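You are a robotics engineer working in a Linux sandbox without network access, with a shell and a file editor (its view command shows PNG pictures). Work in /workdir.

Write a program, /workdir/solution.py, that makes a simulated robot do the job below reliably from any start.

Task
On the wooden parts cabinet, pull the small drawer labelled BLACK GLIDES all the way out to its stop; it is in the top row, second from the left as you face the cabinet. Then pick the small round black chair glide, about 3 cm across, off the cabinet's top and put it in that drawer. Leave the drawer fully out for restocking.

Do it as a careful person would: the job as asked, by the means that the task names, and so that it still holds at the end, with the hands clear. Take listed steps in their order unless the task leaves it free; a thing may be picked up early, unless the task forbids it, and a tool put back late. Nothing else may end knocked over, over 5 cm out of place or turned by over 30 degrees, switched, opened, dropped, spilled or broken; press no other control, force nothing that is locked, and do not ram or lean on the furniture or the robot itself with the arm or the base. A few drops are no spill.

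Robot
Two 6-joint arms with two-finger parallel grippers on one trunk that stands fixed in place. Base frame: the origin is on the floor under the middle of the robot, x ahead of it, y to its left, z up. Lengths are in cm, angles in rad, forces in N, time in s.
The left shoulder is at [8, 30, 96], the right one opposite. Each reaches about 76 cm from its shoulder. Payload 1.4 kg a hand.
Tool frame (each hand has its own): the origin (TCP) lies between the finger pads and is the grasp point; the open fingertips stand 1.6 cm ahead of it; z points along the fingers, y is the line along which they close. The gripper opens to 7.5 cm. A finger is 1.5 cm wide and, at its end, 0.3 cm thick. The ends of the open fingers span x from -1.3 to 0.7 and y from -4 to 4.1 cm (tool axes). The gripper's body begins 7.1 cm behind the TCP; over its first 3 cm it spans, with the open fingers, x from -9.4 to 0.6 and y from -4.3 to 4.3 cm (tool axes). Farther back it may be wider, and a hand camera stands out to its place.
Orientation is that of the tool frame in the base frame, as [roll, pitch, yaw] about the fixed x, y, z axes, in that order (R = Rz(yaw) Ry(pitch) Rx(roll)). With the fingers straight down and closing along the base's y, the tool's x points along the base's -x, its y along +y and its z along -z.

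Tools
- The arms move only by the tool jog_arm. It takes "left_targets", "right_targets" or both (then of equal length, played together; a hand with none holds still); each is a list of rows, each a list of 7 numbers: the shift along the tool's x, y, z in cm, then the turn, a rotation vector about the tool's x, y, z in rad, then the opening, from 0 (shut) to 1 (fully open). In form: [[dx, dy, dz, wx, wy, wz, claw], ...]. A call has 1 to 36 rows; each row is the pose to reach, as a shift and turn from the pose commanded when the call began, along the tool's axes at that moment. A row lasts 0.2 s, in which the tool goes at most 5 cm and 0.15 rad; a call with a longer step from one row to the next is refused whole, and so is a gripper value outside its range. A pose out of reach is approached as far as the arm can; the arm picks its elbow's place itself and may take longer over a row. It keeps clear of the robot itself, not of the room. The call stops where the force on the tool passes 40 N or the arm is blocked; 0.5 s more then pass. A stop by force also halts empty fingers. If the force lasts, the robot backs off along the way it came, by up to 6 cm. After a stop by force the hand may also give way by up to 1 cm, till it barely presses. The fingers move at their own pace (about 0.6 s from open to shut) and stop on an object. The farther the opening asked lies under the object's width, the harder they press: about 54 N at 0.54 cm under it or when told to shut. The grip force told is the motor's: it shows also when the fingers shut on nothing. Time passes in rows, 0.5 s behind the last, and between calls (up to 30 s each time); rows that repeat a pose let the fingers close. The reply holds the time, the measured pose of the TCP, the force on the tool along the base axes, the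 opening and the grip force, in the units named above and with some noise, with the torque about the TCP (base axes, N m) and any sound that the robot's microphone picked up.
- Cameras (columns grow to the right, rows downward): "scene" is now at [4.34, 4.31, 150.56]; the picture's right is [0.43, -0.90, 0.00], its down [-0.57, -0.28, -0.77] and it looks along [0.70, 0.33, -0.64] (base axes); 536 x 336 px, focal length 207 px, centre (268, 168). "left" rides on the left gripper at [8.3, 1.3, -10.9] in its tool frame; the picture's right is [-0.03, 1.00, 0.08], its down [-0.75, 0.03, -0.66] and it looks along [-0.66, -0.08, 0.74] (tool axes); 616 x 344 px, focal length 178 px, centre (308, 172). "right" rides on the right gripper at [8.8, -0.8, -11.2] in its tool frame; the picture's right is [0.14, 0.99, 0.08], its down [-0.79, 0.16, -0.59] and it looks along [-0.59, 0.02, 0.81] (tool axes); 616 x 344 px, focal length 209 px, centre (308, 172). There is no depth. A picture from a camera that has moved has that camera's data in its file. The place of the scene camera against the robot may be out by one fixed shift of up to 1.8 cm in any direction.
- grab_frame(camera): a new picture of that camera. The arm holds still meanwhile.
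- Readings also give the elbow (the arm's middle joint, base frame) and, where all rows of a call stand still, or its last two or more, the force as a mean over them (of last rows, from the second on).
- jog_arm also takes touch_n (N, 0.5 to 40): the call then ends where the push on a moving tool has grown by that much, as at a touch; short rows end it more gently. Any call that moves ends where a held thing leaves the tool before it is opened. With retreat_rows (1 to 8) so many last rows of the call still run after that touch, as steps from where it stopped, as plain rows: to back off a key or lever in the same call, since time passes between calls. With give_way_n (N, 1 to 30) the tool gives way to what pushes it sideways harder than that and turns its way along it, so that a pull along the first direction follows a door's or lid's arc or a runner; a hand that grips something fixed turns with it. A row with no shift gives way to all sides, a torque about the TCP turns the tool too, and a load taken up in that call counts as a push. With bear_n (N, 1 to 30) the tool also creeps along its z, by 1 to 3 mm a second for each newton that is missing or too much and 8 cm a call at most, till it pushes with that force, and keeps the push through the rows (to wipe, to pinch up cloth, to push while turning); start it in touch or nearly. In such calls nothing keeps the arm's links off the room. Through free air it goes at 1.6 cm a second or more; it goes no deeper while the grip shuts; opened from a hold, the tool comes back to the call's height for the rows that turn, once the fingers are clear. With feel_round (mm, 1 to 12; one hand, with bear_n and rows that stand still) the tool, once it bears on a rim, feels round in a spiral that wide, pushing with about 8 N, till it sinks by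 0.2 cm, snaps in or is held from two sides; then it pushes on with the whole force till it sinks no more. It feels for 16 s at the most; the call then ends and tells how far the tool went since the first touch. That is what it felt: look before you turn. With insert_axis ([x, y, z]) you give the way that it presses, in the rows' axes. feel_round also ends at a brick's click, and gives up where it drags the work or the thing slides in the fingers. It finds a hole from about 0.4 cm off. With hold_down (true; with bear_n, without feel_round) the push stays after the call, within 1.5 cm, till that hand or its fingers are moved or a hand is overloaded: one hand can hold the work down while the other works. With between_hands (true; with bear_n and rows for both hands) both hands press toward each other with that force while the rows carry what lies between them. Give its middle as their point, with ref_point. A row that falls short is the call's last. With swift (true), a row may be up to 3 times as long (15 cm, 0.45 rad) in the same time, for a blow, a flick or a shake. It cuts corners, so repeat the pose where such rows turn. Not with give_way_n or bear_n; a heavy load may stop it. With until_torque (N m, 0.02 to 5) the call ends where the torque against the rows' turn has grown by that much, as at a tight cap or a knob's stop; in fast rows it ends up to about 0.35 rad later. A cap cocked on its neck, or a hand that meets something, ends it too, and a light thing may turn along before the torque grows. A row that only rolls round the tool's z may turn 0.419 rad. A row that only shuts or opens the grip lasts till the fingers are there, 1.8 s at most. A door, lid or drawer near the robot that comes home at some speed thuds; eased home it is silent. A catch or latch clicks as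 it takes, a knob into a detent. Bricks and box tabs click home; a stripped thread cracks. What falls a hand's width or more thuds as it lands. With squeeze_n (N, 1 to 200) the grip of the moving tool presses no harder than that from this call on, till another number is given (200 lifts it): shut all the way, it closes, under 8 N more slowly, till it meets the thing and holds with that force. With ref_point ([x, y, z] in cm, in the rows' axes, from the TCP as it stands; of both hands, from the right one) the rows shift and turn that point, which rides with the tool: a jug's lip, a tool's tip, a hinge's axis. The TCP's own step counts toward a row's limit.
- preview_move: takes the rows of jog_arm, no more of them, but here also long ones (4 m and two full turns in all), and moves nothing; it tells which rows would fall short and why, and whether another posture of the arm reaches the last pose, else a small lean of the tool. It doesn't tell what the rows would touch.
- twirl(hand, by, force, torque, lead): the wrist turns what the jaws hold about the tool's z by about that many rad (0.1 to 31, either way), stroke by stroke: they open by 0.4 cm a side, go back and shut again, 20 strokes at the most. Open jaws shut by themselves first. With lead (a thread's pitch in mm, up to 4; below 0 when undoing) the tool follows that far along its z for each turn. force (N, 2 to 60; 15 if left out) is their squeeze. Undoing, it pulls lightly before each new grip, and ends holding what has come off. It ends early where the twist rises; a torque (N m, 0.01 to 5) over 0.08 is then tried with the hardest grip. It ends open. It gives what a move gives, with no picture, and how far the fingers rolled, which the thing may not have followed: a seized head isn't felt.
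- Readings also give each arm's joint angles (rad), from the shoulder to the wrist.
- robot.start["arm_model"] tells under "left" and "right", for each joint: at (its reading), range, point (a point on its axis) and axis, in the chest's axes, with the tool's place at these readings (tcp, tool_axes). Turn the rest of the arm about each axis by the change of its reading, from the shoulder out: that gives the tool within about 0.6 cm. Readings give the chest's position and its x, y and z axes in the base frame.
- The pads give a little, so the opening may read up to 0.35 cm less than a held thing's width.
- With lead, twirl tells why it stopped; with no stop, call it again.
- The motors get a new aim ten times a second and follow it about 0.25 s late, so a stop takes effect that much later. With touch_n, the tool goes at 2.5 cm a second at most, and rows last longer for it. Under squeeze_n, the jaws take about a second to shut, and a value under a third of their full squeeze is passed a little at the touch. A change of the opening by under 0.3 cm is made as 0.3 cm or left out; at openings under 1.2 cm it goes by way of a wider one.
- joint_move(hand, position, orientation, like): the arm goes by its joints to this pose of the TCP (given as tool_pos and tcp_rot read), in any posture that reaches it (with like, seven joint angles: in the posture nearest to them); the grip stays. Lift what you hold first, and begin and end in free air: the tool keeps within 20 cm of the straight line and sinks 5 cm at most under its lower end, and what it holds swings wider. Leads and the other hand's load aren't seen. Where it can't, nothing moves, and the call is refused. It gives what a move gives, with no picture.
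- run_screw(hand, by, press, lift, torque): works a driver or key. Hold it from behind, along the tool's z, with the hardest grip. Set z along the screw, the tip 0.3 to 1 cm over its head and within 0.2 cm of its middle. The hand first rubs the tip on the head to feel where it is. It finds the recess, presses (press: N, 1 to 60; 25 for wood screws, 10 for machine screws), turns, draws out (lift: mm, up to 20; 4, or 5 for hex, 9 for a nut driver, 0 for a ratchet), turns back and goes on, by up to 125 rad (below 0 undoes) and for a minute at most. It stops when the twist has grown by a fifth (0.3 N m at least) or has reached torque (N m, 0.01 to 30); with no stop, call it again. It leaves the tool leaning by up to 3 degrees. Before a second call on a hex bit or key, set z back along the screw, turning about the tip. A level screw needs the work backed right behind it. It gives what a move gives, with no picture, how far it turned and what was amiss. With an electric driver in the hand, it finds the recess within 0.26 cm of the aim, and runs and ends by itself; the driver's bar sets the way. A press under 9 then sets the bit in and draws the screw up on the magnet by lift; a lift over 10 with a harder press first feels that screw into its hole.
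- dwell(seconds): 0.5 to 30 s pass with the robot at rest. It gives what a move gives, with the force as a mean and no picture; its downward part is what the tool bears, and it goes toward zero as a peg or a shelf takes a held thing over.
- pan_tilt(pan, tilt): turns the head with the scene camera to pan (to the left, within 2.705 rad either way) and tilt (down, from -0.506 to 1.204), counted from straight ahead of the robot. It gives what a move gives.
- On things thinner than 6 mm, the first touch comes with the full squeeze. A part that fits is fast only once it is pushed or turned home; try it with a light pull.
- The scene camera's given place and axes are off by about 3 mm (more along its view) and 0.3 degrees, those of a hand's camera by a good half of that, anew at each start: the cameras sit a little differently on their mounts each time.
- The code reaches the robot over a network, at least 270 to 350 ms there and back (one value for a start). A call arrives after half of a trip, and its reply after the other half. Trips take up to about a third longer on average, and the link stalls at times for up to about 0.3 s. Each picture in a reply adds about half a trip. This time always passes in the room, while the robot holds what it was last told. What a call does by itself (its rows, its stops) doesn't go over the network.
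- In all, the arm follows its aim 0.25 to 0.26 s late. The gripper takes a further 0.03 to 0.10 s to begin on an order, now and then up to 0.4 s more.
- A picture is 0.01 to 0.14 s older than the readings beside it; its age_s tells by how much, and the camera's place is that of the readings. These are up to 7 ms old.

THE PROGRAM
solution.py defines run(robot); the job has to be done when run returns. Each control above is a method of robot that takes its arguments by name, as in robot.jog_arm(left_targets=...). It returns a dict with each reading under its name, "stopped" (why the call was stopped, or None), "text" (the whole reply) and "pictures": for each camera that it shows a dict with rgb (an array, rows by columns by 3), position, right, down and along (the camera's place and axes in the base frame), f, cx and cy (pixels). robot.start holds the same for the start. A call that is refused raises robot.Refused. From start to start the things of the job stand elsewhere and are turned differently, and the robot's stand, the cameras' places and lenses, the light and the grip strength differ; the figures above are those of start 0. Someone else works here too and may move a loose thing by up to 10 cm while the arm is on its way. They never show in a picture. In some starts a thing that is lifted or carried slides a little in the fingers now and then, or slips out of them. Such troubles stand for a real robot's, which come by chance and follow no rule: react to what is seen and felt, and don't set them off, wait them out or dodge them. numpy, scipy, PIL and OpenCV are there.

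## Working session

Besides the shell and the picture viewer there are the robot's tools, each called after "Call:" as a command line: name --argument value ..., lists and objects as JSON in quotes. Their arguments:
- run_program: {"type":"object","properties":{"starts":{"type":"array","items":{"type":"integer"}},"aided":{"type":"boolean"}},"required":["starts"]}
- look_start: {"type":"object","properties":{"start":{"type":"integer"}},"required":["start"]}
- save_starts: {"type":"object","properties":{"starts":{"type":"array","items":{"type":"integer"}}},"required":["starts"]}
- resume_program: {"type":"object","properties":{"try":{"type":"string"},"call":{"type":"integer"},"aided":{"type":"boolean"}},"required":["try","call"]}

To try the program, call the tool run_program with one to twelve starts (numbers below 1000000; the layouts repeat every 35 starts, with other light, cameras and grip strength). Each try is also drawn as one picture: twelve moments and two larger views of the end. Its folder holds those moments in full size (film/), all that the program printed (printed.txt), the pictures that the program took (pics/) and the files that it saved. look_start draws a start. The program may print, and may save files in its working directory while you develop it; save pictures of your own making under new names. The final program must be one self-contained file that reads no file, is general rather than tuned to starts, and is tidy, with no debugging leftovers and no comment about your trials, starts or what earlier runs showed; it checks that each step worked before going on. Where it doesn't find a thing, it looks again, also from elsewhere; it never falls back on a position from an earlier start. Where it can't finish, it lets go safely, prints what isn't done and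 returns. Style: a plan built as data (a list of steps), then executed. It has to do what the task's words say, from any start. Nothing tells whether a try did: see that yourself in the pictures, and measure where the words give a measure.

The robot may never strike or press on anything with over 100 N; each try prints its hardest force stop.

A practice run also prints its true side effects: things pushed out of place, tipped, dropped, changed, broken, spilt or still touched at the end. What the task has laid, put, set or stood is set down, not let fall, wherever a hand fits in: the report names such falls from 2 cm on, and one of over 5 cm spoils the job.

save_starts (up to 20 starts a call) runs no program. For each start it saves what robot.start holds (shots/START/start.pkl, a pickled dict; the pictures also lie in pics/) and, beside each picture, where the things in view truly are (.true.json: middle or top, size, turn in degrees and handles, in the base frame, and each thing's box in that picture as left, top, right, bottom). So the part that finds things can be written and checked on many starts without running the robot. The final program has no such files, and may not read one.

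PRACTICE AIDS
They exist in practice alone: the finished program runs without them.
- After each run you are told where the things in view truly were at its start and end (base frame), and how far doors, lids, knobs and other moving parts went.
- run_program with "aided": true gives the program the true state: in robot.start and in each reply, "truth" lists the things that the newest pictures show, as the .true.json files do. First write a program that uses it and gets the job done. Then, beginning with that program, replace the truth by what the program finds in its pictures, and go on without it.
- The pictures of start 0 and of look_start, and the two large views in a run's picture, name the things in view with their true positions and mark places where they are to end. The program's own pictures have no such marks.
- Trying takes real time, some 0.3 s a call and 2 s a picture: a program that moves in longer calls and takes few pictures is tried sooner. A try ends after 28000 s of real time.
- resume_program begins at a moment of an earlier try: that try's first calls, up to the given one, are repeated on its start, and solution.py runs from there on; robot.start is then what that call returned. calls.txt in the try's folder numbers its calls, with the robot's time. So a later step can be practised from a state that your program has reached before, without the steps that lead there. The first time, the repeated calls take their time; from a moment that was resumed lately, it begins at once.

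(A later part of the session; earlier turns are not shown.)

```bash
cat /workdir/dev/p8_job.py
```

```text
# ---------------------------------------------------------------- the job

# A battery that is moved: by which arm, its grip where it belongs and where it is now, and a map with both places.
Moved = namedtuple("Moved", "arm home now clutter")


class Job:
    """The robot, what it knows so far, and the steps of the job."""

    def __init__(self, robot):
        self.robot, self.readings = robot, dict(robot.start)
        self.arms = [Arm(self, side) for side in ("left", "right")]
        self.cabinet = self.glide = self.carrier = self.taken_at = self.hold = None
        self.moved = None

    def call(self, control, **arguments):
        try:
            reply = getattr(self.robot, control)(**arguments)
        except self.robot.Refused as refusal:
            raise Failed(f"{control} was refused: {refusal}") from refusal
        self.readings.update(reply)
        return reply

    def view(self, camera):
        picture = self.call("grab_frame", camera=camera)["pictures"][camera]
        return View(picture, [part for arm in self.arms for part in arm.parts(camera)])

    def views_of(self, patch, span, distance, count, gauge=False):
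        """Pictures of a patch by the hands' cameras, each from another place."""
        eyes = []
        for _ in range(count):
            choice = best_of([viewpoint(arm, patch, span, distance, eyes) for arm in self.arms],
                             "no hand can bring its camera there")
            eyes.append(choice.pose @ choice.arm.model.camera)
            choice.arm.reach(choice.pose, FULL_OPEN)
            sight = choice.arm.glance(gauge)
            if sight:
                yield sight

    @property
    def out(self):
        return self.cabinet.out[WANTED]

    @property
    def holding(self):
        return self.carrier is not None and self.carrier.opening == 0 and 1.0 < self.carrier.width < 3.4

    @property
    def stowed(self):
        return self.glide is not None and self.glide[2] < RIM_Z

    @property
    def taken(self):
        return self.holding or self.stowed

    # -- looking round

    def find_cabinet(self):
        pan, tilt = self.readings["head pan, tilt"]
        for more_pan, more_tilt in ((0, 0), (0.3, 0.1), (-0.3, 0.1), (0.9, 0), (-0.9, 0), (1.6, 0), (-1.6, 0)):
            if more_pan:
                self.call("pan_tilt", pan=float(np.clip(pan + more_pan, -2.7, 2.7)), tilt=min(tilt + more_tilt, 1.2))
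            view = self.view("scene")
            quality, frame = max((fit_cabinet(view, guess) for guess in cabinet_guesses(view)), key=lambda fit: fit[0])
            if quality > 0.65:
                self.cabinet = Cabinet(frame)
                return
        raise Failed("the head camera doesn't show the cabinet")

    def clear_hands(self):
        for arm in self.arms:
            _, y, z = arm.pose[:3, 3]
            if y > TOP_Y[0] and 0 < z < BATTERY_HEIGHT + 4 and self.cabinet.clutter.distance(arm.pose[None, :3, 3]) < 0:
                arm.creep(shift((BATTERY_HEIGHT + 5 - z) * Z) @ arm.pose)
            arm.fold()

    def views_of_top(self):
        """Pictures of the top, which map the batteries anew: over the drawer and left of it, then farther right."""
        clutter = Clutter()
        for x, count in ((-9, 4), (16, 2)):
            for view, eye in self.views_of(shift(x, 10, 0), (15, 16), 34, count):
                clutter.carve(view, eye, battery_pixels(view, eye))
                self.cabinet.clutter = clutter
                yield view, eye, (TOP_X[0], x + 22)

    def map_top(self):
        if next(self.views_of_top(), None) is None:
            raise Failed("the hands' cameras don't show the top")

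    def survey_top(self, views):
        best = NO_SIGHTING
        for count, (view, eye, xs) in enumerate(self.views_of_top(), 1):
            sighting = spot_glide(view, eye, self.cabinet.clutter, xs, TOP_Y, 0)
            best = max(best, sighting, key=lambda sighting: sighting.merit)
            if count >= views and best.merit > SURE:
                break
        return best

    def survey_drawers(self):
        patch = pose(turn(X, np.pi / 2 - 0.04 * self.out), (0, FRONT_Y[0] - self.out, -10))
        for _ in self.views_of(patch, (14, 6), 25, 3, gauge=True):
            if self.cabinet.seen[WANTED]:
                return
        raise Failed("the drawer's label is not to be seen")

    def survey_tray(self):
        best, front = NO_SIGHTING, FRONT_Y[1] - self.out
        for view, eye in self.views_of(shift(0, (front + TOP_Y[0]) / 2, FLOOR_Z), (5.5, 4.5), 30, 3):
            sighting = spot_glide(view, eye, self.cabinet.clutter, INNER_X, (front, TOP_Y[0] + 3), FLOOR_Z)
            best = max(best, sighting, key=lambda sighting: sighting.merit)
            if best.merit > SURE:
                break
        return best

    # -- the drawer

    def pull_drawer(self):
        """Pulls until the stop is felt, with a new grip where the overhang, the joints or a slip call for it."""
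        for _ in range(5):
            goals = [TRAVEL] + [goal for goal in (6.5, 11.5) if goal > self.out + 2][:1]
            options = [(knob_grip(arm, self.out, goal), goal) for goal in goals for arm in self.arms]
            choices = [choice._replace(pose=(choice.pose, goal), merit=choice.merit + 0.6 * (goal == TRAVEL))
                       for choice, goal in options]
            arm, (grip, goal) = best_of(choices, "no hand can get at the knob")[:2]
            if self.pull(arm, grip, goal):
                break

    def pull(self, arm, grip, goal):
        def at_knob(back):
            return shift(-self.out * Y) @ grip @ shift(-back * Z)

        arm.reach(at_knob(4.5), KNOB_OPENING)
        arm.look(gauge=True)
        arm.approach(at_knob(2.8))
        arm.look(gauge=True)
        arm.arrive(at_knob(2.2), 1.0)
        arm.arrive(at_knob(0))
        try:
            arm.grip(0)
            return self.draw_out(arm, goal)
        finally:
            arm.relax()
            arm.grip(KNOB_OPENING)
            arm.creep(arm.pose @ shift(-3 * Z))

    def draw_out(self, arm, goal):
        """Draws the gripped knob toward the goal. Tells whether the drawer's stop was felt."""
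        shut_y = arm.pose[1, 3] + self.out
        strokes = [(max(min(goal, TRAVEL - 1) - self.out, 0), 1.0)] + [(0.8, 0.4)] * (9 if goal == TRAVEL else 0)
        if not 1.3 < arm.width < 2.8:
            raise Failed("the knob is not in the fingers")
        for count, (length, step) in enumerate(strokes):
            before = arm.pose[1, 3]
            arm.push(-length * Y, step)
            self.cabinet.out[WANTED] = min(shut_y - arm.pose[1, 3], TRAVEL)
            if arm.width < 1.3:
                break
            if count > 1 and before - arm.pose[1, 3] < 0.25 and self.out > TRAVEL - 1.5:
                self.cabinet.out[WANTED] = TRAVEL
                return True
        return False

    def drawer_is_out(self):
        self.survey_drawers()
        if self.out < TRAVEL - 0.5:
            raise Failed(f"the drawer is {self.out:.1f} cm out, of {TRAVEL}")
        self.cabinet.out[WANTED] = TRAVEL

    # -- the glide

    def find_glide(self, views=2):
        self.glide = None
        found = on_top = self.survey_top(views)
        if on_top.merit <= SURE:
            found = self.survey_tray()
            if found.merit < max(LIKELY, on_top.merit):
                raise Failed("the glide is not to be seen")
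        self.glide = found.place

    def transfers(self):
        return [transfer(arm, self.glide) for arm in self.arms]

    def slides(self):
        return [glide_slide(arm, self.glide) for arm in self.arms]

    def access(self):
        """How easily the glide can be gripped or slid."""
        return easiest(self.transfers() + self.slides()).ease

    def lies_well(self):
        """Whether the glide is fairly easy to grip, or at least easier to grip than to slide."""
        ease = easiest(self.transfers()).ease
        return ease > FAIR_EASE or ease > easiest(self.slides()).ease

    def blends_in(self, view, eye):
        """Whether the glide's place has a battery behind it, and the picture shows no glide elsewhere."""
        clutter = self.cabinet.clutter
        return clutter.gap_behind(eye, self.glide) < 0.5 and spot_glide(view, eye, clutter, TOP_X, TOP_Y, 0)[0] < SURE

    def close_in(self, arm, planned, opening):
        """Brings the hand to a pose that was planned for the glide, and gives it as the camera has corrected it."""
        def corrected(view, eye):
            if eye[2, 3] < 0.5:
                return goal
            merit, glide = track_glide(view, eye, self.glide)
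            if merit > PLAUSIBLE and abs(glide[2]) < 0.8:
                return shift(glide - self.glide) @ planned
            if merit > FAINT and self.blends_in(view, eye):
                return goal
            arm.creep(standoff(arm, planned))
            raise Failed("the glide no longer lies where it was seen")

        goal = planned
        arm.reach(standoff(arm, planned), opening)
        goal = corrected(*arm.look())
        arm.approach(backed(goal, 3.5))
        for _ in range(3):
            goal = corrected(*arm.picture())
            if arm.miss(goal) < 0.35:
                break
            arm.arrive(goal, 0.7)
        return goal

    def slide_glide(self):
        """Draws the glide under the fingertips to where it is easier to grip."""
        arm, (start, end) = best_of(self.slides(), "no hand can get at the glide")[:2]
        self.close_in(arm, shift(Z) @ start, 0)
        try:
            arm.settle(start)
            arm.push((end - start)[:3, 3], 0.25)
        finally:
            arm.creep(shift(2 * Z) @ arm.pose)
            arm.creep(standoff(arm, shift(-2 * Z) @ arm.pose))

    def glide_is_handy(self):
        self.find_glide()
        best_of(self.transfers(), "the glide still lies where no hand can grip it")

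    def pick_glide(self):
        arm, grip = best_of(self.transfers(), "no hand can bring the glide to the drawer")[:2]
        self.taken_at = self.close_in(arm, grip, GLIDE_OPENING)
        if abs(grip[2, 1]) > 0.15:  # a leaning hand rests its lower finger, so that the upper one catches the rim
            arm.push(-(0.5 + (arm.pose - self.taken_at)[2, 3]) * Z, 0.3)
        self.carrier = arm
        arm.grip(0)
        arm.move(backed(self.taken_at, 4), 0.6)

    def glide_is_held(self):
        if not self.holding:
            raise Failed("the glide is not in the fingers")

    def carry(self, goal):
        arm, corners, ease, _ = carrying_way(self.carrier, self.carrier.pose, goal)
        if ease > LEAST_EASE:
            arm.walk(np.concatenate([between(a, b, 0.2) for a, b in zip(corners, corners[1:])]))
        else:
            arm.travel(goal)

    def carry_glide(self):
        self.hold = best_of([drawer_hold(self.carrier, self.taken_at)], "the hand can't get into the drawer").pose
        self.carry(raised(self.hold, OVER_DRAWER))

    def set_glide_down(self):
        arm = self.carrier
        for height in (OVER_DRAWER - 2, 2.5):
            arm.look()
            arm.approach(raised(self.hold, height))
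            self.glide_is_held()
        self.let_down(self.hold)
        arm.creep(raised(self.hold, 4))
        arm.move(raised(self.hold, OVER_DRAWER), 1.0)

    def let_down(self, place):
        """Lowers the glide until it rests, about at that pose of the hand, and lets it go."""
        arm = self.carrier
        arm.settle(place)
        self.glide_is_held()
        arm.push(0.6 * Z, 0.3)
        arm.grip(arm.width + 1.0)
        self.glide = None

    def glide_is_in(self):
        merit, place = self.survey_tray()
        if merit < PLAUSIBLE:
            raise Failed("the glide is not to be seen in the drawer")
        self.glide = place

    def return_glide(self):
        self.carry(backed(self.taken_at, 3))
        self.carrier.arrive(raised(self.taken_at, 1), 1.0)
        self.let_down(self.taken_at)
        self.carrier.creep(backed(self.taken_at, OVER_GLIDE))

    # -- a battery that is in the way

    def has_room(self):
        """Whether the glide is fairly easy to grip or, once a battery has been moved, can be got at in any way."""
        return self.access() > LEAST_EASE if self.moved else easiest(self.transfers()).ease > FAIR_EASE

    def make_room(self):
        """Where a closer look still finds no good way to get at the glide, moves the battery that hinders it."""
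        if self.moved:
            self.put_battery_back()
            self.battery_is_back()
        self.find_glide(views=4)
        ease, clutter = self.access(), self.cabinet.clutter
        if ease > FAIR_EASE:
            return
        remedy = next(self.remedies(clutter, max(ease + 0.2, FAIR_EASE)), None)
        self.cabinet.clutter = clutter
        if remedy:
            self.move_battery(*remedy)
            self.find_glide(views=4)

    def remedies(self, clutter, ease):
        """Tries out on the map which moves of a battery would give that easy an access to the glide."""
        for battery in clutter.batteries(self.glide)[:2]:
            self.cabinet.clutter = others = clutter.marked(battery, False)
            for goal in places_aside(battery, others, self.glide) if self.access() > ease else ():
                self.cabinet.clutter = others
                move = easiest([battery_move(arm, battery, goal) for arm in self.arms])
                self.cabinet.clutter = others.marked(goal, True)
                if move.ease > LEAST_EASE and self.access() > ease:
                    home, aside = move.pose
                    yield Moved(move.arm, home, home, clutter.marked(goal, True)), aside

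    def move_battery(self, battery, end):
        """Draws it by its handle, which bears a part of its weight, and notes where it is left."""
        arm, home, start, self.cabinet.clutter = battery
        arm.reach(backed(start, OVER_GLIDE), GLIDE_OPENING)
        arm.glance()
        arm.approach(backed(start, 3.5))
        arm.arrive(start, 0.8)
        arm.grip(0)
        arm.push(1.5 * Z, 0.4)
        try:
            for _ in range(2):
                if not 0.6 < arm.width < 3:
                    raise Failed("the battery's handle is not in the fingers")
                arm.push((end - arm.pose)[:3, 3] * [1, 1, 0], 0.4)
        finally:
            arm.relax()
            now = shift((arm.pose - start)[:3, 3] * [1, 1, 0]) @ start
            self.moved = battery._replace(now=now) if apart(now, home) > 2 else None
            arm.grip(GLIDE_OPENING)
            arm.creep(backed(now, OVER_GLIDE))

    def put_battery_back(self):
        self.move_battery(self.moved, self.moved.home)

    def battery_is_back(self):
        if self.moved:
            raise Failed("the battery doesn't stand where it stood")


# ---------------------------------------------------------------- the plan

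Step = namedtuple("Step", "name do check back_to needless", defaults=(None, None, lambda job: False))
TRIES = 8

PLAN = [
    Step("find the cabinet", Job.find_cabinet),
    Step("fold the arms", Job.clear_hands),
    Step("look over the top", Job.map_top),
    Step("look at the drawer", Job.survey_drawers),
    Step("pull the drawer out to its stop", Job.pull_drawer, Job.drawer_is_out, "look at the drawer"),
    Step("find the glide", Job.find_glide, None, None, lambda job: job.taken),
    Step("make room for the hand", Job.make_room, None, "find the glide", lambda job: job.taken or job.has_room()),
    Step("draw the glide within reach", Job.slide_glide, Job.glide_is_handy, "find the glide",
         lambda job: job.taken or job.lies_well()),
    Step("pick the glide up", Job.pick_glide, Job.glide_is_held, "find the glide", lambda job: job.taken),
    Step("carry the glide to the drawer", Job.carry_glide, Job.glide_is_held, "find the glide", lambda job: job.stowed),
    Step("set the glide down in it", Job.set_glide_down, Job.glide_is_in, "find the glide", lambda job: job.stowed),
    Step("put back what was moved", Job.put_battery_back, Job.battery_is_back, None, lambda job: not job.moved),
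    Step("leave the drawer fully out", Job.drawer_is_out, None, "look at the drawer"),
    Step("take the hands away", Job.clear_hands),
]

# Where the plan can't be finished, each of these steps is tried on its own.
RETREAT = [
    Step("put the glide back on the top", Job.return_glide, None, None, lambda job: not job.holding),
    Step("put back what was moved", Job.put_battery_back, Job.battery_is_back, None, lambda job: not job.moved),
    Step("take the hands away", Job.clear_hands, None, None, lambda job: not job.cabinet),
]


def execute(job, steps):
    """Does the steps in their order, going back where one fails. Gives the names of those left undone."""
    names, failures, index = [step.name for step in steps], [0] * len(steps), 0
    while index < len(steps) and failures[index] < TRIES:
        step = steps[index]
        try:
            if not step.needless(job):
                step.do(job)
                if step.check:
                    step.check(job)
            index += 1
        except Failed as failure:
            print(f"{step.name}: {failure}")
            failures[index] += 1
            if failures[index] < TRIES:
                index = names.index(step.back_to or step.name)
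    return names[index:]


def run(robot):
    job = Job(robot)
    undone = execute(job, PLAN)
    if not undone:
        print("Done: the glide lies in the drawer, and the drawer is fully out.")
        return
    for step in RETREAT:
        left = execute(job, [step])
        undone = [name for name in undone if name != step.name] + left
    print("Not done: " + "; ".join(undone) + ".")
```

Call:
run_program --starts '[2124,2125,2126,2127,2128,2129,2130,2131,2132,2133,2134,2135]'

```text
start 2124: the program ran to its end; ended at 389 s after 124 calls; force stops 0; side effects: none; picture: runs/041_start2124/film.png
truly, at the start (base frame, cm): black glides drawer middle [51.7, 35.7, 87.2], slid to 0.0 (shut 0.0, open 16.4); felt glide middle [52.6, 55.4, 96.1], turned -2.0 degrees; white glides drawer middle [42.7, 46.5, 87.2], slid to 0.0 (shut 0.0, open 16.4); beech plugs ten drawer middle [42.7, 46.5, 78.7], slid to 0.0 (shut 0.0, open 16.4); speaker battery middle [58.2, 38.0, 100.3], turned -31.0 degrees; beech keys sixty drawer middle [42.7, 46.5, 70.2], slid to 0.0 (shut 0.0, open 16.4); beech plugs twelve drawer middle [51.7, 35.7, 78.7], slid to 0.0 (shut 0.0, open 16.4); beech keys seventy drawer middle [51.7, 35.7, 70.2], slid to 0.0 (shut 0.0, open 16.4); brown glides drawer middle [60.6, 24.9, 87.2], slid to 0.0 (shut 0.0, open 16.4)
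truly, at the end (base frame, cm): black glides drawer middle [39.0, 25.2, 87.2], slid to 16.39 (shut 0.0, open 16.4); felt glide middle [36.1, 23.8, 86.0], turned -112.0 degrees; cab a top [39.8, 25.9, 85.2], turned -50.0 degrees; white glides drawer middle [42.7, 46.5, 87.2], slid to 0.0 (shut 0.0, open 16.4); beech plugs ten drawer middle [42.7, 46.5, 78.7], slid to 0.0 (shut 0.0, open 16.4); speaker battery middle [58.2, 38.0, 100.3], turned -31.0 degrees; beech plugs twelve drawer middle [51.7, 35.7, 78.7], slid to 0.0 (shut 0.0, open 16.4); beech keys sixty drawer middle [42.7, 46.5, 70.2], slid to 0.0 (shut 0.0, open 16.4)
truly, parts that move: black glides drawer slides from 0 (shut) to 164 (open) mm: 0 at the start, 0 to 164 on the way, 163.9 at the end; white glides drawer slides from 0 (shut) to 164 (open) mm: 0 at the start, 0 to 0 on the way, 0 at the end; beech plugs ten drawer slides from 0 (shut) to 164 (open) mm: 0 at the start, 0 to 0 on the way, 0 at the end; beech keys sixty drawer slides from 0 (shut) to 164 (open) mm: 0 at the start, 0 to 0 on the way, 0 at the end; beech plugs twelve drawer slides from 0 (shut) to 164 (open) mm: 0 at the start, 0 to 0 on the way, 0 at the end; beech keys seventy drawer slides from 0 (shut) to 164 (open) mm: 0 at the start, 0 to 0 on the way, 0 at the end; brown glides drawer slides from 0 (shut) to 164 (open) mm: 0 at the start, 0 to 0 on the way, 0 at the end; workshop light switch turns from 0 (shut) to 60 (open) degrees: 60 at the start, 60 to 60 on the way, 60 at the end
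Done: the glide lies in the drawer, and the drawer is fully out.

start 2125: the program ran to its end; ended at 330 s after 108 calls; force stops 0; side effects: none; picture: runs/041_start2125/film.png
truly, at the start (base frame, cm): black glides drawer middle [67.0, 14.6, 87.3], slid to 0.0 (shut 0.0, open 16.4); felt glide middle [58.8, 25.0, 96.2], turned 161.0 degrees; white glides drawer middle [57.8, 25.0, 87.3], slid to 0.0 (shut 0.0, open 16.4); beech plugs ten drawer middle [55.8, 23.3, 78.8], slid to 2.67 (shut 0.0, open 16.4); size ten beech plug middle [55.1, 19.4, 77.7], turned -54.0 degrees; beech keys sixty drawer middle [57.8, 25.0, 70.3], slid to 0.0 (shut 0.0, open 16.4); speaker battery middle [59.9, 13.7, 100.4], turned -47.0 degrees; beech shims six drawer middle [57.8, 25.0, 61.8], slid to 0.0 (shut 0.0, open 16.4); six millimetre beech shim middle [58.4, 25.7, 60.1], turned -52.0 degrees; beech plugs twelve drawer middle [67.0, 14.6, 78.8], slid to 0.0 (shut 0.0, open 16.4); beech keys seventy drawer middle [67.0, 14.6, 70.3], slid to 0.0 (shut 0.0, open 16.4)
truly, at the end (base frame, cm): black glides drawer middle [54.7, 3.7, 87.3], slid to 16.4 (shut 0.0, open 16.4); felt glide middle [52.3, 0.2, 86.1], turned 168.0 degrees; cab a top [55.5, 4.4, 85.3], turned -49.0 degrees; white glides drawer middle [57.8, 25.0, 87.3], slid to 0.0 (shut 0.0, open 16.4)
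truly, parts that move: black glides drawer slides from 0 (shut) to 164 (open) mm: 0 at the start, 0 to 164 on the way, 164 at the end; white glides drawer slides from 0 (shut) to 164 (open) mm: 0 at the start, 0 to 0 on the way, 0 at the end; beech plugs ten drawer slides from 0 (shut) to 164 (open) mm: 26.7 at the start, 26.7 to 26.7 on the way, 26.7 at the end; beech keys sixty drawer slides from 0 (shut) to 164 (open) mm: 0 at the start, 0 to 0 on the way, 0 at the end; beech shims six drawer slides from 0 (shut) to 164 (open) mm: 0 at the start, 0 to 0 on the way, 0 at the end; beech plugs twelve drawer slides from 0 (shut) to 164 (open) mm: 0 at the start, 0 to 0 on the way, 0 at the end; beech keys seventy drawer slides from 0 (shut) to 164 (open) mm: 0 at the start, 0 to 0 on the way, 0 at the end; workshop light switch turns from 0 (shut) to 60 (open) degrees: 60 at the start, 60 to 60 on the way, 60 at the end
pick the glide up: the glide no longer lies where it was seen
pick the glide up: the glide no longer lies where it was seen
Done: the glide lies in the drawer, and the drawer is fully out.

start 2126: the program ran to its end; ended at 237 s after 80 calls; force stops 0; side effects: none; picture: runs/041_start2126/film.png
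truly, at the start (base frame, cm): black glides drawer middle [63.1, -17.4, 87.6], slid to 2.78 (shut 0.0, open 16.4); felt glide middle [68.3, 4.8, 96.5], turned 127.0 degrees; battery charger middle [33.0, -54.9, 98.7], turned -132.0 degrees; battery charger power switch middle [29.0, -59.4, 100.7], turned to 0.0 degrees (shut 0.0, open 90.0); beech plugs eight drawer middle [25.9, -59.3, 87.6], slid to 2.77 (shut 0.0, open 16.4); beige glides drawer middle [37.3, -50.7, 87.6], slid to 0.0 (shut 0.0, open 16.4); battery charger lead middle [41.9, -65.4, 100.8]; grey glides drawer middle [46.6, -40.2, 87.6], slid to 0.0 (shut 0.0, open 16.4); beech keys forty drawer middle [37.3, -50.7, 79.1], slid to 0.0 (shut 0.0, open 16.4); beech keys fifty drawer middle [28.0, -61.1, 79.1], slid to 0.0 (shut 0.0, open 16.4); speaker battery middle [50.6, -30.4, 100.7], turned -132.0 degrees; size sixteen beech plug middle [40.2, -37.9, 78.0], turned -137.0 degrees; beech plugs sixteen drawer middle [44.2, -38.0, 79.1], slid to 3.22 (shut 0.0, open 16.4); size sixteen beech plug middle [46.3, -43.3, 78.0], turned -126.0 degrees; size sixteen beech plug middle [43.7, -34.3, 78.0], turned -134.0 degrees; beech knobs thirty drawer middle [37.3, -50.7, 70.6], slid to 0.0 (shut 0.0, open 16.4)
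truly, at the end (base frame, cm): black glides drawer middle [52.9, -8.3, 87.6], slid to 16.4 (shut 0.0, open 16.4); felt glide middle [50.3, -7.4, 86.4], turned 110.0 degrees; cab a top [53.6, -9.0, 85.6], turned -132.0 degrees; battery charger middle [33.0, -54.9, 98.7], turned -132.0 degrees; battery charger power switch middle [29.0, -59.4, 100.7], turned to 0.0 degrees (shut 0.0, open 90.0); beige glides drawer middle [37.3, -50.7, 87.6], slid to 0.0 (shut 0.0, open 16.4); speaker battery middle [50.6, -30.4, 100.7], turned -132.0 degrees; beech plugs eight drawer middle [25.9, -59.3, 87.6], slid to 2.77 (shut 0.0, open 16.4); grey glides drawer middle [46.6, -40.2, 87.6], slid to 0.0 (shut 0.0, open 16.4); size sixteen beech plug middle [40.2, -37.9, 78.0], turned -137.0 degrees; size sixteen beech plug middle [43.7, -34.3, 78.0], turned -134.0 degrees; beech plugs sixteen drawer middle [44.2, -38.0, 79.1], slid to 3.22 (shut 0.0, open 16.4); beech keys forty drawer middle [37.3, -50.7, 79.1], slid to 0.0 (shut 0.0, open 16.4); brown glides drawer middle [53.9, -28.0, 87.6], slid to 2.57 (shut 0.0, open 16.4); beech keys fifty drawer middle [28.0, -61.1, 79.1], slid to 0.0 (shut 0.0, open 16.4); speaker battery middle [59.2, -20.7, 100.7], turned -129.0 degrees
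truly, parts that move: black glides drawer slides from 0 (shut) to 164 (open) mm: 27.8 at the start, 27.8 to 164 on the way, 164 at the end; battery charger power switch turns from 0 (shut) to 90 (open) degrees: 0 at the start, 0 to 0 on the way, 0 at the end; beech plugs eight drawer slides from 0 (shut) to 164 (open) mm: 27.7 at the start, 27.7 to 27.7 on the way, 27.7 at the end; beige glides drawer slides from 0 (shut) to 164 (open) mm: 0 at the start, 0 to 0 on the way, 0 at the end; grey glides drawer slides from 0 (shut) to 164 (open) mm: 0 at the start, 0 to 0 on the way, 0 at the end; beech keys forty drawer slides from 0 (shut) to 164 (open) mm: 0 at the start, 0 to 0 on the way, 0 at the end; beech keys fifty drawer slides from 0 (shut) to 164 (open) mm: 0 at the start, 0 to 0 on the way, 0 at the end; beech plugs sixteen drawer slides from 0 (shut) to 164 (open) mm: 32.2 at the start, 32.2 to 32.2 on the way, 32.2 at the end
Done: the glide lies in the drawer, and the drawer is fully out.

start 2127: the program ran to its end; ended at 217 s after 77 calls; force stops 0; side effects: none; picture: runs/041_start2127/film.png
truly, at the start (base frame, cm): black glides drawer middle [65.7, 3.5, 88.3], slid to 0.0 (shut 0.0, open 16.4); felt glide middle [63.9, 18.6, 97.2], turned 57.0 degrees; speaker battery middle [55.4, -23.7, 101.5], turned -89.0 degrees; white glides drawer middle [65.4, 17.5, 88.3], slid to 0.0 (shut 0.0, open 16.4); beech plugs ten drawer middle [65.4, 17.5, 79.8], slid to 0.0 (shut 0.0, open 16.4); grey glides drawer middle [62.9, -24.6, 88.3], slid to 3.18 (shut 0.0, open 16.4); beech keys sixty drawer middle [65.4, 17.5, 71.3], slid to 0.0 (shut 0.0, open 16.4); speaker battery middle [55.2, -10.7, 101.5], turned -86.0 degrees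; speaker battery middle [55.0, 2.3, 101.5], turned -83.0 degrees; seventy millimetre beech tenon key middle [58.7, 5.9, 69.8], turned -2.0 degrees; beige glides drawer middle [66.3, -38.5, 88.3], slid to 0.0 (shut 0.0, open 16.4); beech plugs sixteen drawer middle [66.1, -24.5, 79.8], slid to 0.0 (shut 0.0, open 16.4); beech keys forty drawer middle [66.3, -38.5, 79.8], slid to 0.0 (shut 0.0, open 16.4); beech plugs twelve drawer middle [65.7, 3.5, 79.8], slid to 0.0 (shut 0.0, open 16.4); beech shims six drawer middle [65.4, 17.5, 62.8], slid to 0.0 (shut 0.0, open 16.4); battery charger middle [65.3, -44.0, 99.7], turned -89.0 degrees
truly, at the end (base frame, cm): black glides drawer middle [49.3, 3.2, 88.3], slid to 16.4 (shut 0.0, open 16.4); felt glide middle [46.7, 3.8, 87.1], turned -8.0 degrees; cab a top [50.3, 3.2, 86.3], turned -89.0 degrees; speaker battery middle [55.4, -23.7, 101.5], turned -89.0 degrees; speaker battery middle [55.2, -10.7, 101.5], turned -86.0 degrees
truly, parts that move: black glides drawer slides from 0 (shut) to 164 (open) mm: 0 at the start, 0 to 164 on the way, 164 at the end; white glides drawer slides from 0 (shut) to 164 (open) mm: 0 at the start, 0 to 0 on the way, 0 at the end; beech plugs ten drawer slides from 0 (shut) to 164 (open) mm: 0 at the start, 0 to 0 on the way, 0 at the end; grey glides drawer slides from 0 (shut) to 164 (open) mm: 31.8 at the start, 31.8 to 31.8 on the way, 31.8 at the end; beech keys sixty drawer slides from 0 (shut) to 164 (open) mm: 0 at the start, 0 to 0 on the way, 0 at the end; beige glides drawer slides from 0 (shut) to 164 (open) mm: 0 at the start, 0 to 0 on the way, 0 at the end; beech plugs sixteen drawer slides from 0 (shut) to 164 (open) mm: 0 at the start, 0 to 0 on the way,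 0 at the end; beech keys forty drawer slides from 0 (shut) to 164 (open) mm: 0 at the start, 0 to 0 on the way, 0 at the end
set the glide down in it: the left camera doesn't show the cabinet where it should be
Done: the glide lies in the drawer, and the drawer is fully out.

start 2128: the program ran to its end; ended at 205 s after 76 calls; force stops 0; side effects: none; picture: runs/041_start2128/film.png
truly, at the start (base frame, cm): black glides drawer middle [74.2, 34.2, 86.9], slid to 0.0 (shut 0.0, open 16.4); felt glide middle [65.6, 47.9, 95.8], turned -91.0 degrees; white glides drawer middle [61.5, 40.9, 86.9], slid to 2.97 (shut 0.0, open 16.4); speaker battery middle [62.0, 36.1, 100.0], turned -48.0 degrees; beech plugs ten drawer middle [63.4, 43.2, 78.4], slid to 0.0 (shut 0.0, open 16.4); beech keys sixty drawer middle [63.4, 43.2, 69.9], slid to 0.0 (shut 0.0, open 16.4); beech plugs twelve drawer middle [72.4, 32.1, 78.4], slid to 2.71 (shut 0.0, open 16.4)
truly, at the end (base frame, cm): black glides drawer middle [63.6, 21.6, 86.9], slid to 16.4 (shut 0.0, open 16.4); felt glide middle [62.7, 17.1, 85.7], turned -140.0 degrees; cab a top [64.3, 22.4, 84.9], turned -40.0 degrees; speaker battery middle [62.0, 36.1, 100.0], turned -48.0 degrees
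truly, parts that move: black glides drawer slides from 0 (shut) to 164 (open) mm: 0 at the start, 0 to 164 on the way, 164 at the end; white glides drawer slides from 0 (shut) to 164 (open) mm: 29.7 at the start, 29.7 to 29.7 on the way, 29.7 at the end; beech plugs ten drawer slides from 0 (shut) to 164 (open) mm: 0 at the start, 0 to 0 on the way, 0 at the end; beech keys sixty drawer slides from 0 (shut) to 164 (open) mm: 0 at the start, 0 to 0 on the way, 0 at the end; beech plugs twelve drawer slides from 0 (shut) to 164 (open) mm: 27.1 at the start, 27.1 to 27.1 on the way, 27.1 at the end; brown glides drawer slides from 0 (shut) to 164 (open) mm: 0 at the start, 0 to 0 on the way, 0 at the end; workshop light switch turns from 0 (shut) to 60 (open) degrees: 60 at the start, 60 to 60 on the way, 60 at the end; beech keys seventy drawer slides from 0 (shut) to 164 (open) mm: 30.4 at the start, 30.4 to 30.4 on the way, 30.4 at the end
Done: the glide lies in the drawer, and the drawer is fully out.

start 2129: the program ran to its end; ended at 231 s after 84 calls; force stops 0; side effects: none; picture: runs/041_start2129/film.png
truly, at the start (base frame, cm): black glides drawer middle [61.7, -5.1, 87.8], slid to 2.93 (shut 0.0, open 16.4); felt glide middle [56.6, 11.2, 96.8], turned -58.0 degrees; white glides drawer middle [52.8, 5.7, 87.8], slid to 2.99 (shut 0.0, open 16.4); beech plugs ten drawer middle [55.1, 7.6, 79.3], slid to 0.0 (shut 0.0, open 16.4); sixty millimetre beech tenon key middle [48.6, 5.5, 69.3], turned 37.0 degrees; brown glides drawer middle [72.9, -14.0, 87.8], slid to 0.0 (shut 0.0, open 16.4); beech keys sixty drawer middle [53.0, 5.9, 70.8], slid to 2.74 (shut 0.0, open 16.4); beech plugs twelve drawer middle [64.0, -3.2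, 79.3], slid to 0.0 (shut 0.0, open 16.4); beech plugs fourteen drawer middle [72.9, -14.0, 79.3], slid to 0.0 (shut 0.0, open 16.4); beech keys seventy drawer middle [62.1, -4.8, 70.8], slid to 2.52 (shut 0.0, open 16.4); beech knobs twenty drawer middle [72.9, -14.0, 70.8], slid to 0.0 (shut 0.0, open 16.4); beech shims six drawer middle [55.1, 7.6, 62.3], slid to 0.0 (shut 0.0, open 16.4); oak plugs eight drawer middle [70.9, -15.7, 62.3], slid to 2.57 (shut 0.0, open 16.4); beech plugs sixteen drawer middle [81.7, -24.9, 79.3], slid to 0.0 (shut 0.0, open 16.4); beech knobs twenty-five drawer middle [79.6, -26.6, 70.8], slid to 2.76 (shut 0.0, open 16.4); twenty-five millimetre beech knob middle [80.3, -26.0, 70.3], turned -56.0 degrees
truly, at the end (base frame, cm): black glides drawer middle [51.3, -13.6, 87.8], slid to 16.4 (shut 0.0, open 16.4); felt glide middle [49.1, -19.1, 86.7], turned -99.0 degrees; cab a top [52.1, -12.9, 85.9], turned -51.0 degrees; white glides drawer middle [52.8, 5.7, 87.8], slid to 2.99 (shut 0.0, open 16.4)
truly, parts that move: black glides drawer slides from 0 (shut) to 164 (open) mm: 29.3 at the start, 29.3 to 164 on the way, 164 at the end; white glides drawer slides from 0 (shut) to 164 (open) mm: 29.9 at the start, 29.9 to 29.9 on the way, 29.9 at the end; beech plugs ten drawer slides from 0 (shut) to 164 (open) mm: 0 at the start, 0 to 0 on the way, 0 at the end; brown glides drawer slides from 0 (shut) to 164 (open) mm: 0 at the start, 0 to 0 on the way, 0 at the end; beech keys sixty drawer slides from 0 (shut) to 164 (open) mm: 27.4 at the start, 27.4 to 27.4 on the way, 27.4 at the end; beech plugs twelve drawer slides from 0 (shut) to 164 (open) mm: 0 at the start, 0 to 0 on the way, 0 at the end; beech plugs fourteen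 drawer slides from 0 (shut) to 164 (open) mm: 0 at the start, 0 to 0 on the way, 0 at the end; beech keys seventy drawer slides from 0 (shut) to 164 (open) mm: 25.2 at the start, 25.2 to 25.2 on the way, 25.2 at the end
Done: the glide lies in the drawer, and the drawer is fully out.

start 2130: the program ran to its end; ended at 238 s after 82 calls; force stops 0; side effects: none; picture: runs/041_start2130/film.png
truly, at the start (base frame, cm): black glides drawer middle [67.0, 30.9, 86.4], slid to 0.0 (shut 0.0, open 16.4); white glides drawer middle [53.1, 32.3, 86.4], slid to 0.0 (shut 0.0, open 16.4); beech plugs ten drawer middle [52.8, 29.5, 77.9], slid to 2.79 (shut 0.0, open 16.4); beech keys sixty drawer middle [53.1, 32.3, 69.4], slid to 0.0 (shut 0.0, open 16.4); beech shims six drawer middle [52.8, 29.1, 60.9], slid to 3.21 (shut 0.0, open 16.4); six millimetre beech shim middle [52.8, 30.0, 59.2], turned -9.0 degrees; six millimetre beech shim middle [52.2, 24.2, 59.2], turned -9.0 degrees; speaker battery middle [66.4, 26.4, 99.6], turned -34.0 degrees; six millimetre beech shim middle [53.4, 36.1, 59.2], turned -7.0 degrees; beech plugs twelve drawer middle [67.0, 30.9, 77.9], slid to 0.0 (shut 0.0, open 16.4); beech keys seventy drawer middle [66.7, 28.1, 69.4], slid to 2.76 (shut 0.0, open 16.4); oak plugs sixteen drawer middle [53.1, 32.3, 52.4], slid to 0.0 (shut 0.0, open 16.4); seventy millimetre beech tenon key middle [69.8, 33.6, 67.9], turned 80.0 degrees
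truly, at the end (base frame, cm): black glides drawer middle [65.3, 14.5, 86.4], slid to 16.4 (shut 0.0, open 16.4); felt glide middle [66.1, 9.7, 85.3], turned 106.0 degrees; cab a top [65.5, 15.6, 84.4], turned -6.0 degrees; white glides drawer middle [53.1, 32.3, 86.4], slid to 0.0 (shut 0.0, open 16.4); beech plugs ten drawer middle [52.8, 29.5, 77.9], slid to 2.79 (shut 0.0, open 16.4)
truly, parts that move: black glides drawer slides from 0 (shut) to 164 (open) mm: 0 at the start, 0 to 164 on the way, 164 at the end; white glides drawer slides from 0 (shut) to 164 (open) mm: 0 at the start, 0 to 0 on the way, 0 at the end; beech plugs ten drawer slides from 0 (shut) to 164 (open) mm: 27.9 at the start, 27.9 to 27.9 on the way, 27.9 at the end; beech keys sixty drawer slides from 0 (shut) to 164 (open) mm: 0 at the start, 0 to 0 on the way, 0 at the end; beech shims six drawer slides from 0 (shut) to 164 (open) mm: 32.1 at the start, 32.1 to 32.1 on the way, 32.1 at the end; beech plugs twelve drawer slides from 0 (shut) to 164 (open) mm: 0 at the start, 0 to 0 on the way, 0 at the end; beech keys seventy drawer slides from 0 (shut) to 164 (open) mm: 27.6 at the start, 27.6 to 27.6 on the way, 27.6 at the end; oak plugs sixteen drawer slides from 0 (shut) to 164 (open) mm: 0 at the start, 0 to 0 on the way, 0 at the end
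Done: the glide lies in the drawer, and the drawer is fully out.

start 2131: the program ran to its end; ended at 264 s after 91 calls; force stops 0; side effects: none; picture: runs/041_start2131/film.png
truly, at the start (base frame, cm): black glides drawer middle [69.8, -13.9, 87.6], slid to 3.14 (shut 0.0, open 16.4); felt glide middle [65.0, 7.0, 96.6], turned -106.0 degrees; speaker battery middle [59.9, -27.0, 100.8], turned -93.0 degrees; speaker battery middle [58.5, -39.9, 100.8], turned -96.0 degrees; speaker battery middle [61.2, -14.0, 100.8], turned -90.0 degrees; beech plugs sixteen drawer middle [67.1, -41.8, 79.1], slid to 2.97 (shut 0.0, open 16.4); brown glides drawer middle [71.5, -28.2, 87.6], slid to 0.0 (shut 0.0, open 16.4); grey glides drawer middle [70.0, -42.1, 87.6], slid to 0.0 (shut 0.0, open 16.4); beech plugs fourteen drawer middle [71.5, -28.2, 79.1], slid to 0.0 (shut 0.0, open 16.4); beech knobs twenty drawer middle [71.5, -28.2, 70.6], slid to 0.0 (shut 0.0, open 16.4); beech knobs twenty-five drawer middle [70.0, -42.1, 70.6], slid to 0.0 (shut 0.0, open 16.4); beech plugs twelve drawer middle [72.9, -14.2, 79.1], slid to 0.0 (shut 0.0, open 16.4); beige glides drawer middle [68.6, -56.0, 87.6], slid to 0.0 (shut 0.0, open 16.4); beech keys forty drawer middle [68.6, -56.0, 79.1], slid to 0.0 (shut 0.0, open 16.4); beech keys seventy drawer middle [72.9, -14.2, 70.6], slid to 0.0 (shut 0.0, open 16.4); oak plugs eight drawer middle [71.5, -28.2, 62.1], slid to 0.0 (shut 0.0, open 16.4)
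truly, at the end (base frame, cm): black glides drawer middle [56.6, -12.6, 87.6], slid to 16.4 (shut 0.0, open 16.4); felt glide middle [55.1, -10.6, 86.5], turned -60.0 degrees; cab a top [57.6, -12.7, 85.6], turned -96.0 degrees; speaker battery middle [58.5, -39.9, 100.8], turned -96.0 degrees; speaker battery middle [59.9, -27.0, 100.8], turned -93.0 degrees
truly, parts that move: black glides drawer slides from 0 (shut) to 164 (open) mm: 31.4 at the start, 31.4 to 164 on the way, 164 at the end; beech plugs sixteen drawer slides from 0 (shut) to 164 (open) mm: 29.7 at the start, 29.7 to 29.7 on the way, 29.7 at the end; brown glides drawer slides from 0 (shut) to 164 (open) mm: 0 at the start, 0 to 0 on the way, 0 at the end; grey glides drawer slides from 0 (shut) to 164 (open) mm: 0 at the start, 0 to 0 on the way, 0 at the end; beech plugs fourteen drawer slides from 0 (shut) to 164 (open) mm: 0 at the start, 0 to 0 on the way, 0 at the end; beech knobs twenty drawer slides from 0 (shut) to 164 (open) mm: 0 at the start, 0 to 0 on the way, 0 at the end; beech knobs twenty-five drawer slides from 0 (shut) to 164 (open) mm: 0 at the start, 0 to 0 on the way, 0 at the end; beech plugs twelve drawer slides from 0 (shut) to 164 (open) mm: 0 at the start, 0 to 0 on the way, 0 at the end
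pick the glide up: the glide no longer lies where it was seen
Done: the glide lies in the drawer, and the drawer is fully out.

start 2132: the program ran to its end; ended at 242 s after 87 calls; force stops 0; side effects: none; picture: runs/041_start2132/film.png
truly, at the start (base frame, cm): black glides drawer middle [65.9, -6.0, 86.7], slid to 0.0 (shut 0.0, open 16.4); felt glide middle [55.1, 9.9, 95.6], turned -78.0 degrees; speaker battery middle [56.7, -32.9, 99.8], turned -91.0 degrees; speaker battery middle [56.9, -19.9, 99.8], turned -88.0 degrees; white glides drawer middle [63.6, 8.0, 86.7], slid to 2.55 (shut 0.0, open 16.4); brown glides drawer middle [63.1, -20.0, 86.7], slid to 2.59 (shut 0.0, open 16.4); grey glides drawer middle [65.5, -34.0, 86.7], slid to 0.0 (shut 0.0, open 16.4); beech plugs ten drawer middle [66.1, 8.0, 78.2], slid to 0.0 (shut 0.0, open 16.4); beech plugs sixteen drawer middle [65.5, -34.0, 78.2], slid to 0.0 (shut 0.0, open 16.4); beech plugs fourteen drawer middle [65.7, -20.0, 78.2], slid to 0.0 (shut 0.0, open 16.4); beech keys sixty drawer middle [66.1, 8.0, 69.7], slid to 0.0 (shut 0.0, open 16.4); beige glides drawer middle [65.3, -48.0, 86.7], slid to 0.0 (shut 0.0, open 16.4); speaker battery middle [61.0, -6.9, 99.8], turned -128.0 degrees; beech knobs twenty-five drawer middle [65.5, -34.0, 69.7], slid to 0.0 (shut 0.0, open 16.4); beech keys forty drawer middle [65.3, -48.0, 78.2], slid to 0.0 (shut 0.0, open 16.4); beech knobs twenty drawer middle [65.7, -20.0, 69.7], slid to 0.0 (shut 0.0, open 16.4)
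truly, at the end (base frame, cm): black glides drawer middle [49.5, -5.7, 86.7], slid to 16.39 (shut 0.0, open 16.4); felt glide middle [46.4, -6.6, 85.5], turned -133.0 degrees; cab a top [50.6, -5.8, 84.7], turned -91.0 degrees; speaker battery middle [56.7, -32.9, 99.8], turned -91.0 degrees; speaker battery middle [56.9, -19.9, 99.8], turned -88.0 degrees
truly, parts that move: black glides drawer slides from 0 (shut) to 164 (open) mm: 0 at the start, 0 to 164 on the way, 163.9 at the end; white glides drawer slides from 0 (shut) to 164 (open) mm: 25.5 at the start, 25.5 to 25.5 on the way, 25.5 at the end; brown glides drawer slides from 0 (shut) to 164 (open) mm: 25.9 at the start, 25.9 to 25.9 on the way, 25.9 at the end; grey glides drawer slides from 0 (shut) to 164 (open) mm: 0 at the start, 0 to 0 on the way, 0 at the end; beech plugs ten drawer slides from 0 (shut) to 164 (open) mm: 0 at the start, 0 to 0 on the way, 0 at the end; beech plugs sixteen drawer slides from 0 (shut) to 164 (open) mm: 0 at the start, 0 to 0 on the way, 0 at the end; beech plugs fourteen drawer slides from 0 (shut) to 164 (open) mm: 0 at the start, 0 to 0 on the way, 0 at the end; beech keys sixty drawer slides from 0 (shut) to 164 (open) mm: 0 at the start, 0 to 0 on the way, 0 at the end
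Done: the glide lies in the drawer, and the drawer is fully out.

start 2133: the program ran to its end; ended at 338 s after 117 calls; force stops 0; side effects: none; picture: runs/041_start2133/film.png
truly, at the start (base frame, cm): black glides drawer middle [56.6, 8.9, 86.7], slid to 0.0 (shut 0.0, open 16.4); felt glide middle [45.1, 24.8, 95.6], turned -99.0 degrees; white glides drawer middle [44.8, 17.2, 86.7], slid to 3.19 (shut 0.0, open 16.4); beech plugs ten drawer middle [47.2, 19.3, 78.2], slid to 0.0 (shut 0.0, open 16.4); beech keys sixty drawer middle [47.2, 19.3, 69.7], slid to 0.0 (shut 0.0, open 16.4); speaker battery middle [49.2, 15.0, 99.9], turned -3.0 degrees; speaker battery middle [66.1, -7.0, 99.9], turned -48.0 degrees; beech plugs fourteen drawer middle [63.6, -3.6, 78.2], slid to 3.06 (shut 0.0, open 16.4); beech shims six drawer middle [47.2, 19.3, 61.2], slid to 0.0 (shut 0.0, open 16.4); speaker battery middle [57.4, 2.7, 99.9], turned -45.0 degrees; brown glides drawer middle [65.9, -1.5, 86.7], slid to 0.0 (shut 0.0, open 16.4); size twelve beech plug middle [56.5, 12.2, 77.1], turned -43.0 degrees; grey glides drawer middle [75.3, -12.0, 86.7], slid to 0.0 (shut 0.0, open 16.4); beech plugs twelve drawer middle [54.4, 6.9, 78.2], slid to 2.89 (shut 0.0, open 16.4); beech plugs sixteen drawer middle [75.3, -12.0, 78.2], slid to 0.0 (shut 0.0, open 16.4); beech knobs twenty drawer middle [65.9, -1.5, 69.7], slid to 0.0 (shut 0.0, open 16.4)
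truly, at the end (base frame, cm): black glides drawer middle [44.4, -2.1, 86.7], slid to 16.4 (shut 0.0, open 16.4); felt glide middle [41.8, -5.1, 85.5], turned -161.0 degrees; cab a top [45.1, -1.4, 84.8], turned -48.0 degrees; white glides drawer middle [44.8, 17.2, 86.7], slid to 3.19 (shut 0.0, open 16.4); speaker battery middle [49.2, 15.0, 99.9], turned -3.0 degrees; beech plugs ten drawer middle [47.2, 19.3, 78.2], slid to 0.0 (shut 0.0, open 16.4)
truly, parts that move: black glides drawer slides from 0 (shut) to 164 (open) mm: 0 at the start, 0 to 164 on the way, 164 at the end; white glides drawer slides from 0 (shut) to 164 (open) mm: 31.9 at the start, 31.9 to 31.9 on the way, 31.9 at the end; beech plugs ten drawer slides from 0 (shut) to 164 (open) mm: 0 at the start, 0 to 0 on the way, 0 at the end; beech keys sixty drawer slides from 0 (shut) to 164 (open) mm: 0 at the start, 0 to 0 on the way, 0 at the end; beech plugs fourteen drawer slides from 0 (shut) to 164 (open) mm: 30.6 at the start, 30.6 to 30.6 on the way, 30.6 at the end; beech shims six drawer slides from 0 (shut) to 164 (open) mm: 0 at the start, 0 to 0 on the way, 0 at the end; brown glides drawer slides from 0 (shut) to 164 (open) mm: 0 at the start, 0 to 0 on the way, 0 at the end; grey glides drawer slides from 0 (shut) to 164 (open) mm: 0 at the start, 0 to 0 on the way, 0 at the end
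pick the glide up: the glide no longer lies where it was seen
Done: the glide lies in the drawer, and the drawer is fully out.

start 2134: the program ran to its end; ended at 246 s after 97 calls; force stops 0; side effects: none; picture: runs/041_start2134/film.png
truly, at the start (base frame, cm): black glides drawer middle [60.4, -7.9, 87.1], slid to 2.8 (shut 0.0, open 16.4); felt glide middle [55.6, 6.1, 96.1], turned 163.0 degrees; grey glides drawer middle [59.5, -35.9, 87.1], slid to 3.1 (shut 0.0, open 16.4); speaker battery middle [59.3, -25.9, 100.3], turned -88.0 degrees; white glides drawer middle [60.4, 6.1, 87.1], slid to 3.11 (shut 0.0, open 16.4); speaker battery middle [59.0, -38.9, 100.3], turned -91.0 degrees; beech plugs ten drawer middle [60.6, 6.1, 78.6], slid to 2.95 (shut 0.0, open 16.4); brown glides drawer middle [62.9, -21.9, 87.1], slid to 0.0 (shut 0.0, open 16.4); beech plugs sixteen drawer middle [62.6, -35.9, 78.6], slid to 0.0 (shut 0.0, open 16.4); beech plugs fourteen drawer middle [62.9, -21.9, 78.6], slid to 0.0 (shut 0.0, open 16.4); beige glides drawer middle [59.5, -49.9, 87.1], slid to 2.76 (shut 0.0, open 16.4); beech keys sixty drawer middle [60.4, 6.1, 70.1], slid to 3.09 (shut 0.0, open 16.4); beech knobs twenty-five drawer middle [62.6, -35.9, 70.1], slid to 0.0 (shut 0.0, open 16.4); speaker battery middle [58.3, -7.6, 100.3], turned -123.0 degrees; beech knobs twenty drawer middle [62.9, -21.9, 70.1], slid to 0.0 (shut 0.0, open 16.4); size ten oak plug middle [56.5, -33.4, 60.6], turned -91.0 degrees
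truly, at the end (base frame, cm): black glides drawer middle [46.8, -7.6, 87.1], slid to 16.39 (shut 0.0, open 16.4); felt glide middle [43.2, -6.9, 86.0], turned -156.0 degrees; cab a top [47.8, -7.6, 85.2], turned -91.0 degrees; speaker battery middle [59.3, -25.9, 100.3], turned -88.0 degrees; speaker battery middle [59.0, -38.9, 100.3], turned -91.0 degrees
truly, parts that move: black glides drawer slides from 0 (shut) to 164 (open) mm: 28 at the start, 28 to 164 on the way, 163.9 at the end; grey glides drawer slides from 0 (shut) to 164 (open) mm: 31 at the start, 31 to 31 on the way, 31 at the end; white glides drawer slides from 0 (shut) to 164 (open) mm: 31.1 at the start, 31.1 to 31.1 on the way, 31.1 at the end; beech plugs ten drawer slides from 0 (shut) to 164 (open) mm: 29.5 at the start, 29.5 to 29.5 on the way, 29.5 at the end; brown glides drawer slides from 0 (shut) to 164 (open) mm: 0 at the start, 0 to 0 on the way, 0 at the end; beech plugs sixteen drawer slides from 0 (shut) to 164 (open) mm: 0 at the start, 0 to 0 on the way, 0 at the end; beech plugs fourteen drawer slides from 0 (shut) to 164 (open) mm: 0 at the start, 0 to 0 on the way, 0 at the end; beige glides drawer slides from 0 (shut) to 164 (open) mm: 27.6 at the start, 27.6 to 27.6 on the way, 27.6 at the end
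Done: the glide lies in the drawer, and the drawer is fully out.

start 2135: the program ran to its end; ended at 206 s after 76 calls; force stops 0; side effects: none; picture: runs/041_start2135/film.png
truly, at the start (base frame, cm): black glides drawer middle [74.4, 23.0, 87.4], slid to 0.0 (shut 0.0, open 16.4); felt glide middle [60.8, 37.2, 96.4], turned -119.0 degrees; white glides drawer middle [65.7, 33.9, 87.4], slid to 0.0 (shut 0.0, open 16.4); beech plugs ten drawer middle [65.7, 33.9, 78.9], slid to 0.0 (shut 0.0, open 16.4); beech keys sixty drawer middle [65.7, 33.9, 70.4], slid to 0.0 (shut 0.0, open 16.4); beech shims six drawer middle [65.7, 33.9, 61.9], slid to 0.0 (shut 0.0, open 16.4)
truly, at the end (base frame, cm): black glides drawer middle [61.6, 12.7, 87.4], slid to 16.4 (shut 0.0, open 16.4); felt glide middle [59.6, 9.9, 86.3], turned 177.0 degrees; cab a top [62.4, 13.4, 85.4], turned -51.0 degrees
truly, parts that move: black glides drawer slides from 0 (shut) to 164 (open) mm: 0 at the start, 0 to 164 on the way, 164 at the end; white glides drawer slides from 0 (shut) to 164 (open) mm: 0 at the start, 0 to 0 on the way, 0 at the end; beech plugs ten drawer slides from 0 (shut) to 164 (open) mm: 0 at the start, 0 to 0 on the way, 0 at the end; beech keys sixty drawer slides from 0 (shut) to 164 (open) mm: 0 at the start, 0 to 0 on the way, 0 at the end; beech shims six drawer slides from 0 (shut) to 164 (open) mm: 0 at the start, 0 to 0 on the way, 0 at the end; brown glides drawer slides from 0 (shut) to 164 (open) mm: 0 at the start, 0 to 0 on the way, 0 at the end; beech plugs twelve drawer slides from 0 (shut) to 164 (open) mm: 0 at the start, 0 to 0 on the way, 0 at the end; beech plugs fourteen drawer slides from 0 (shut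) to 164 (open) mm: 0 at the start, 0 to 0 on the way, 0 at the end
Done: the glide lies in the drawer, and the drawer is fully out.
```

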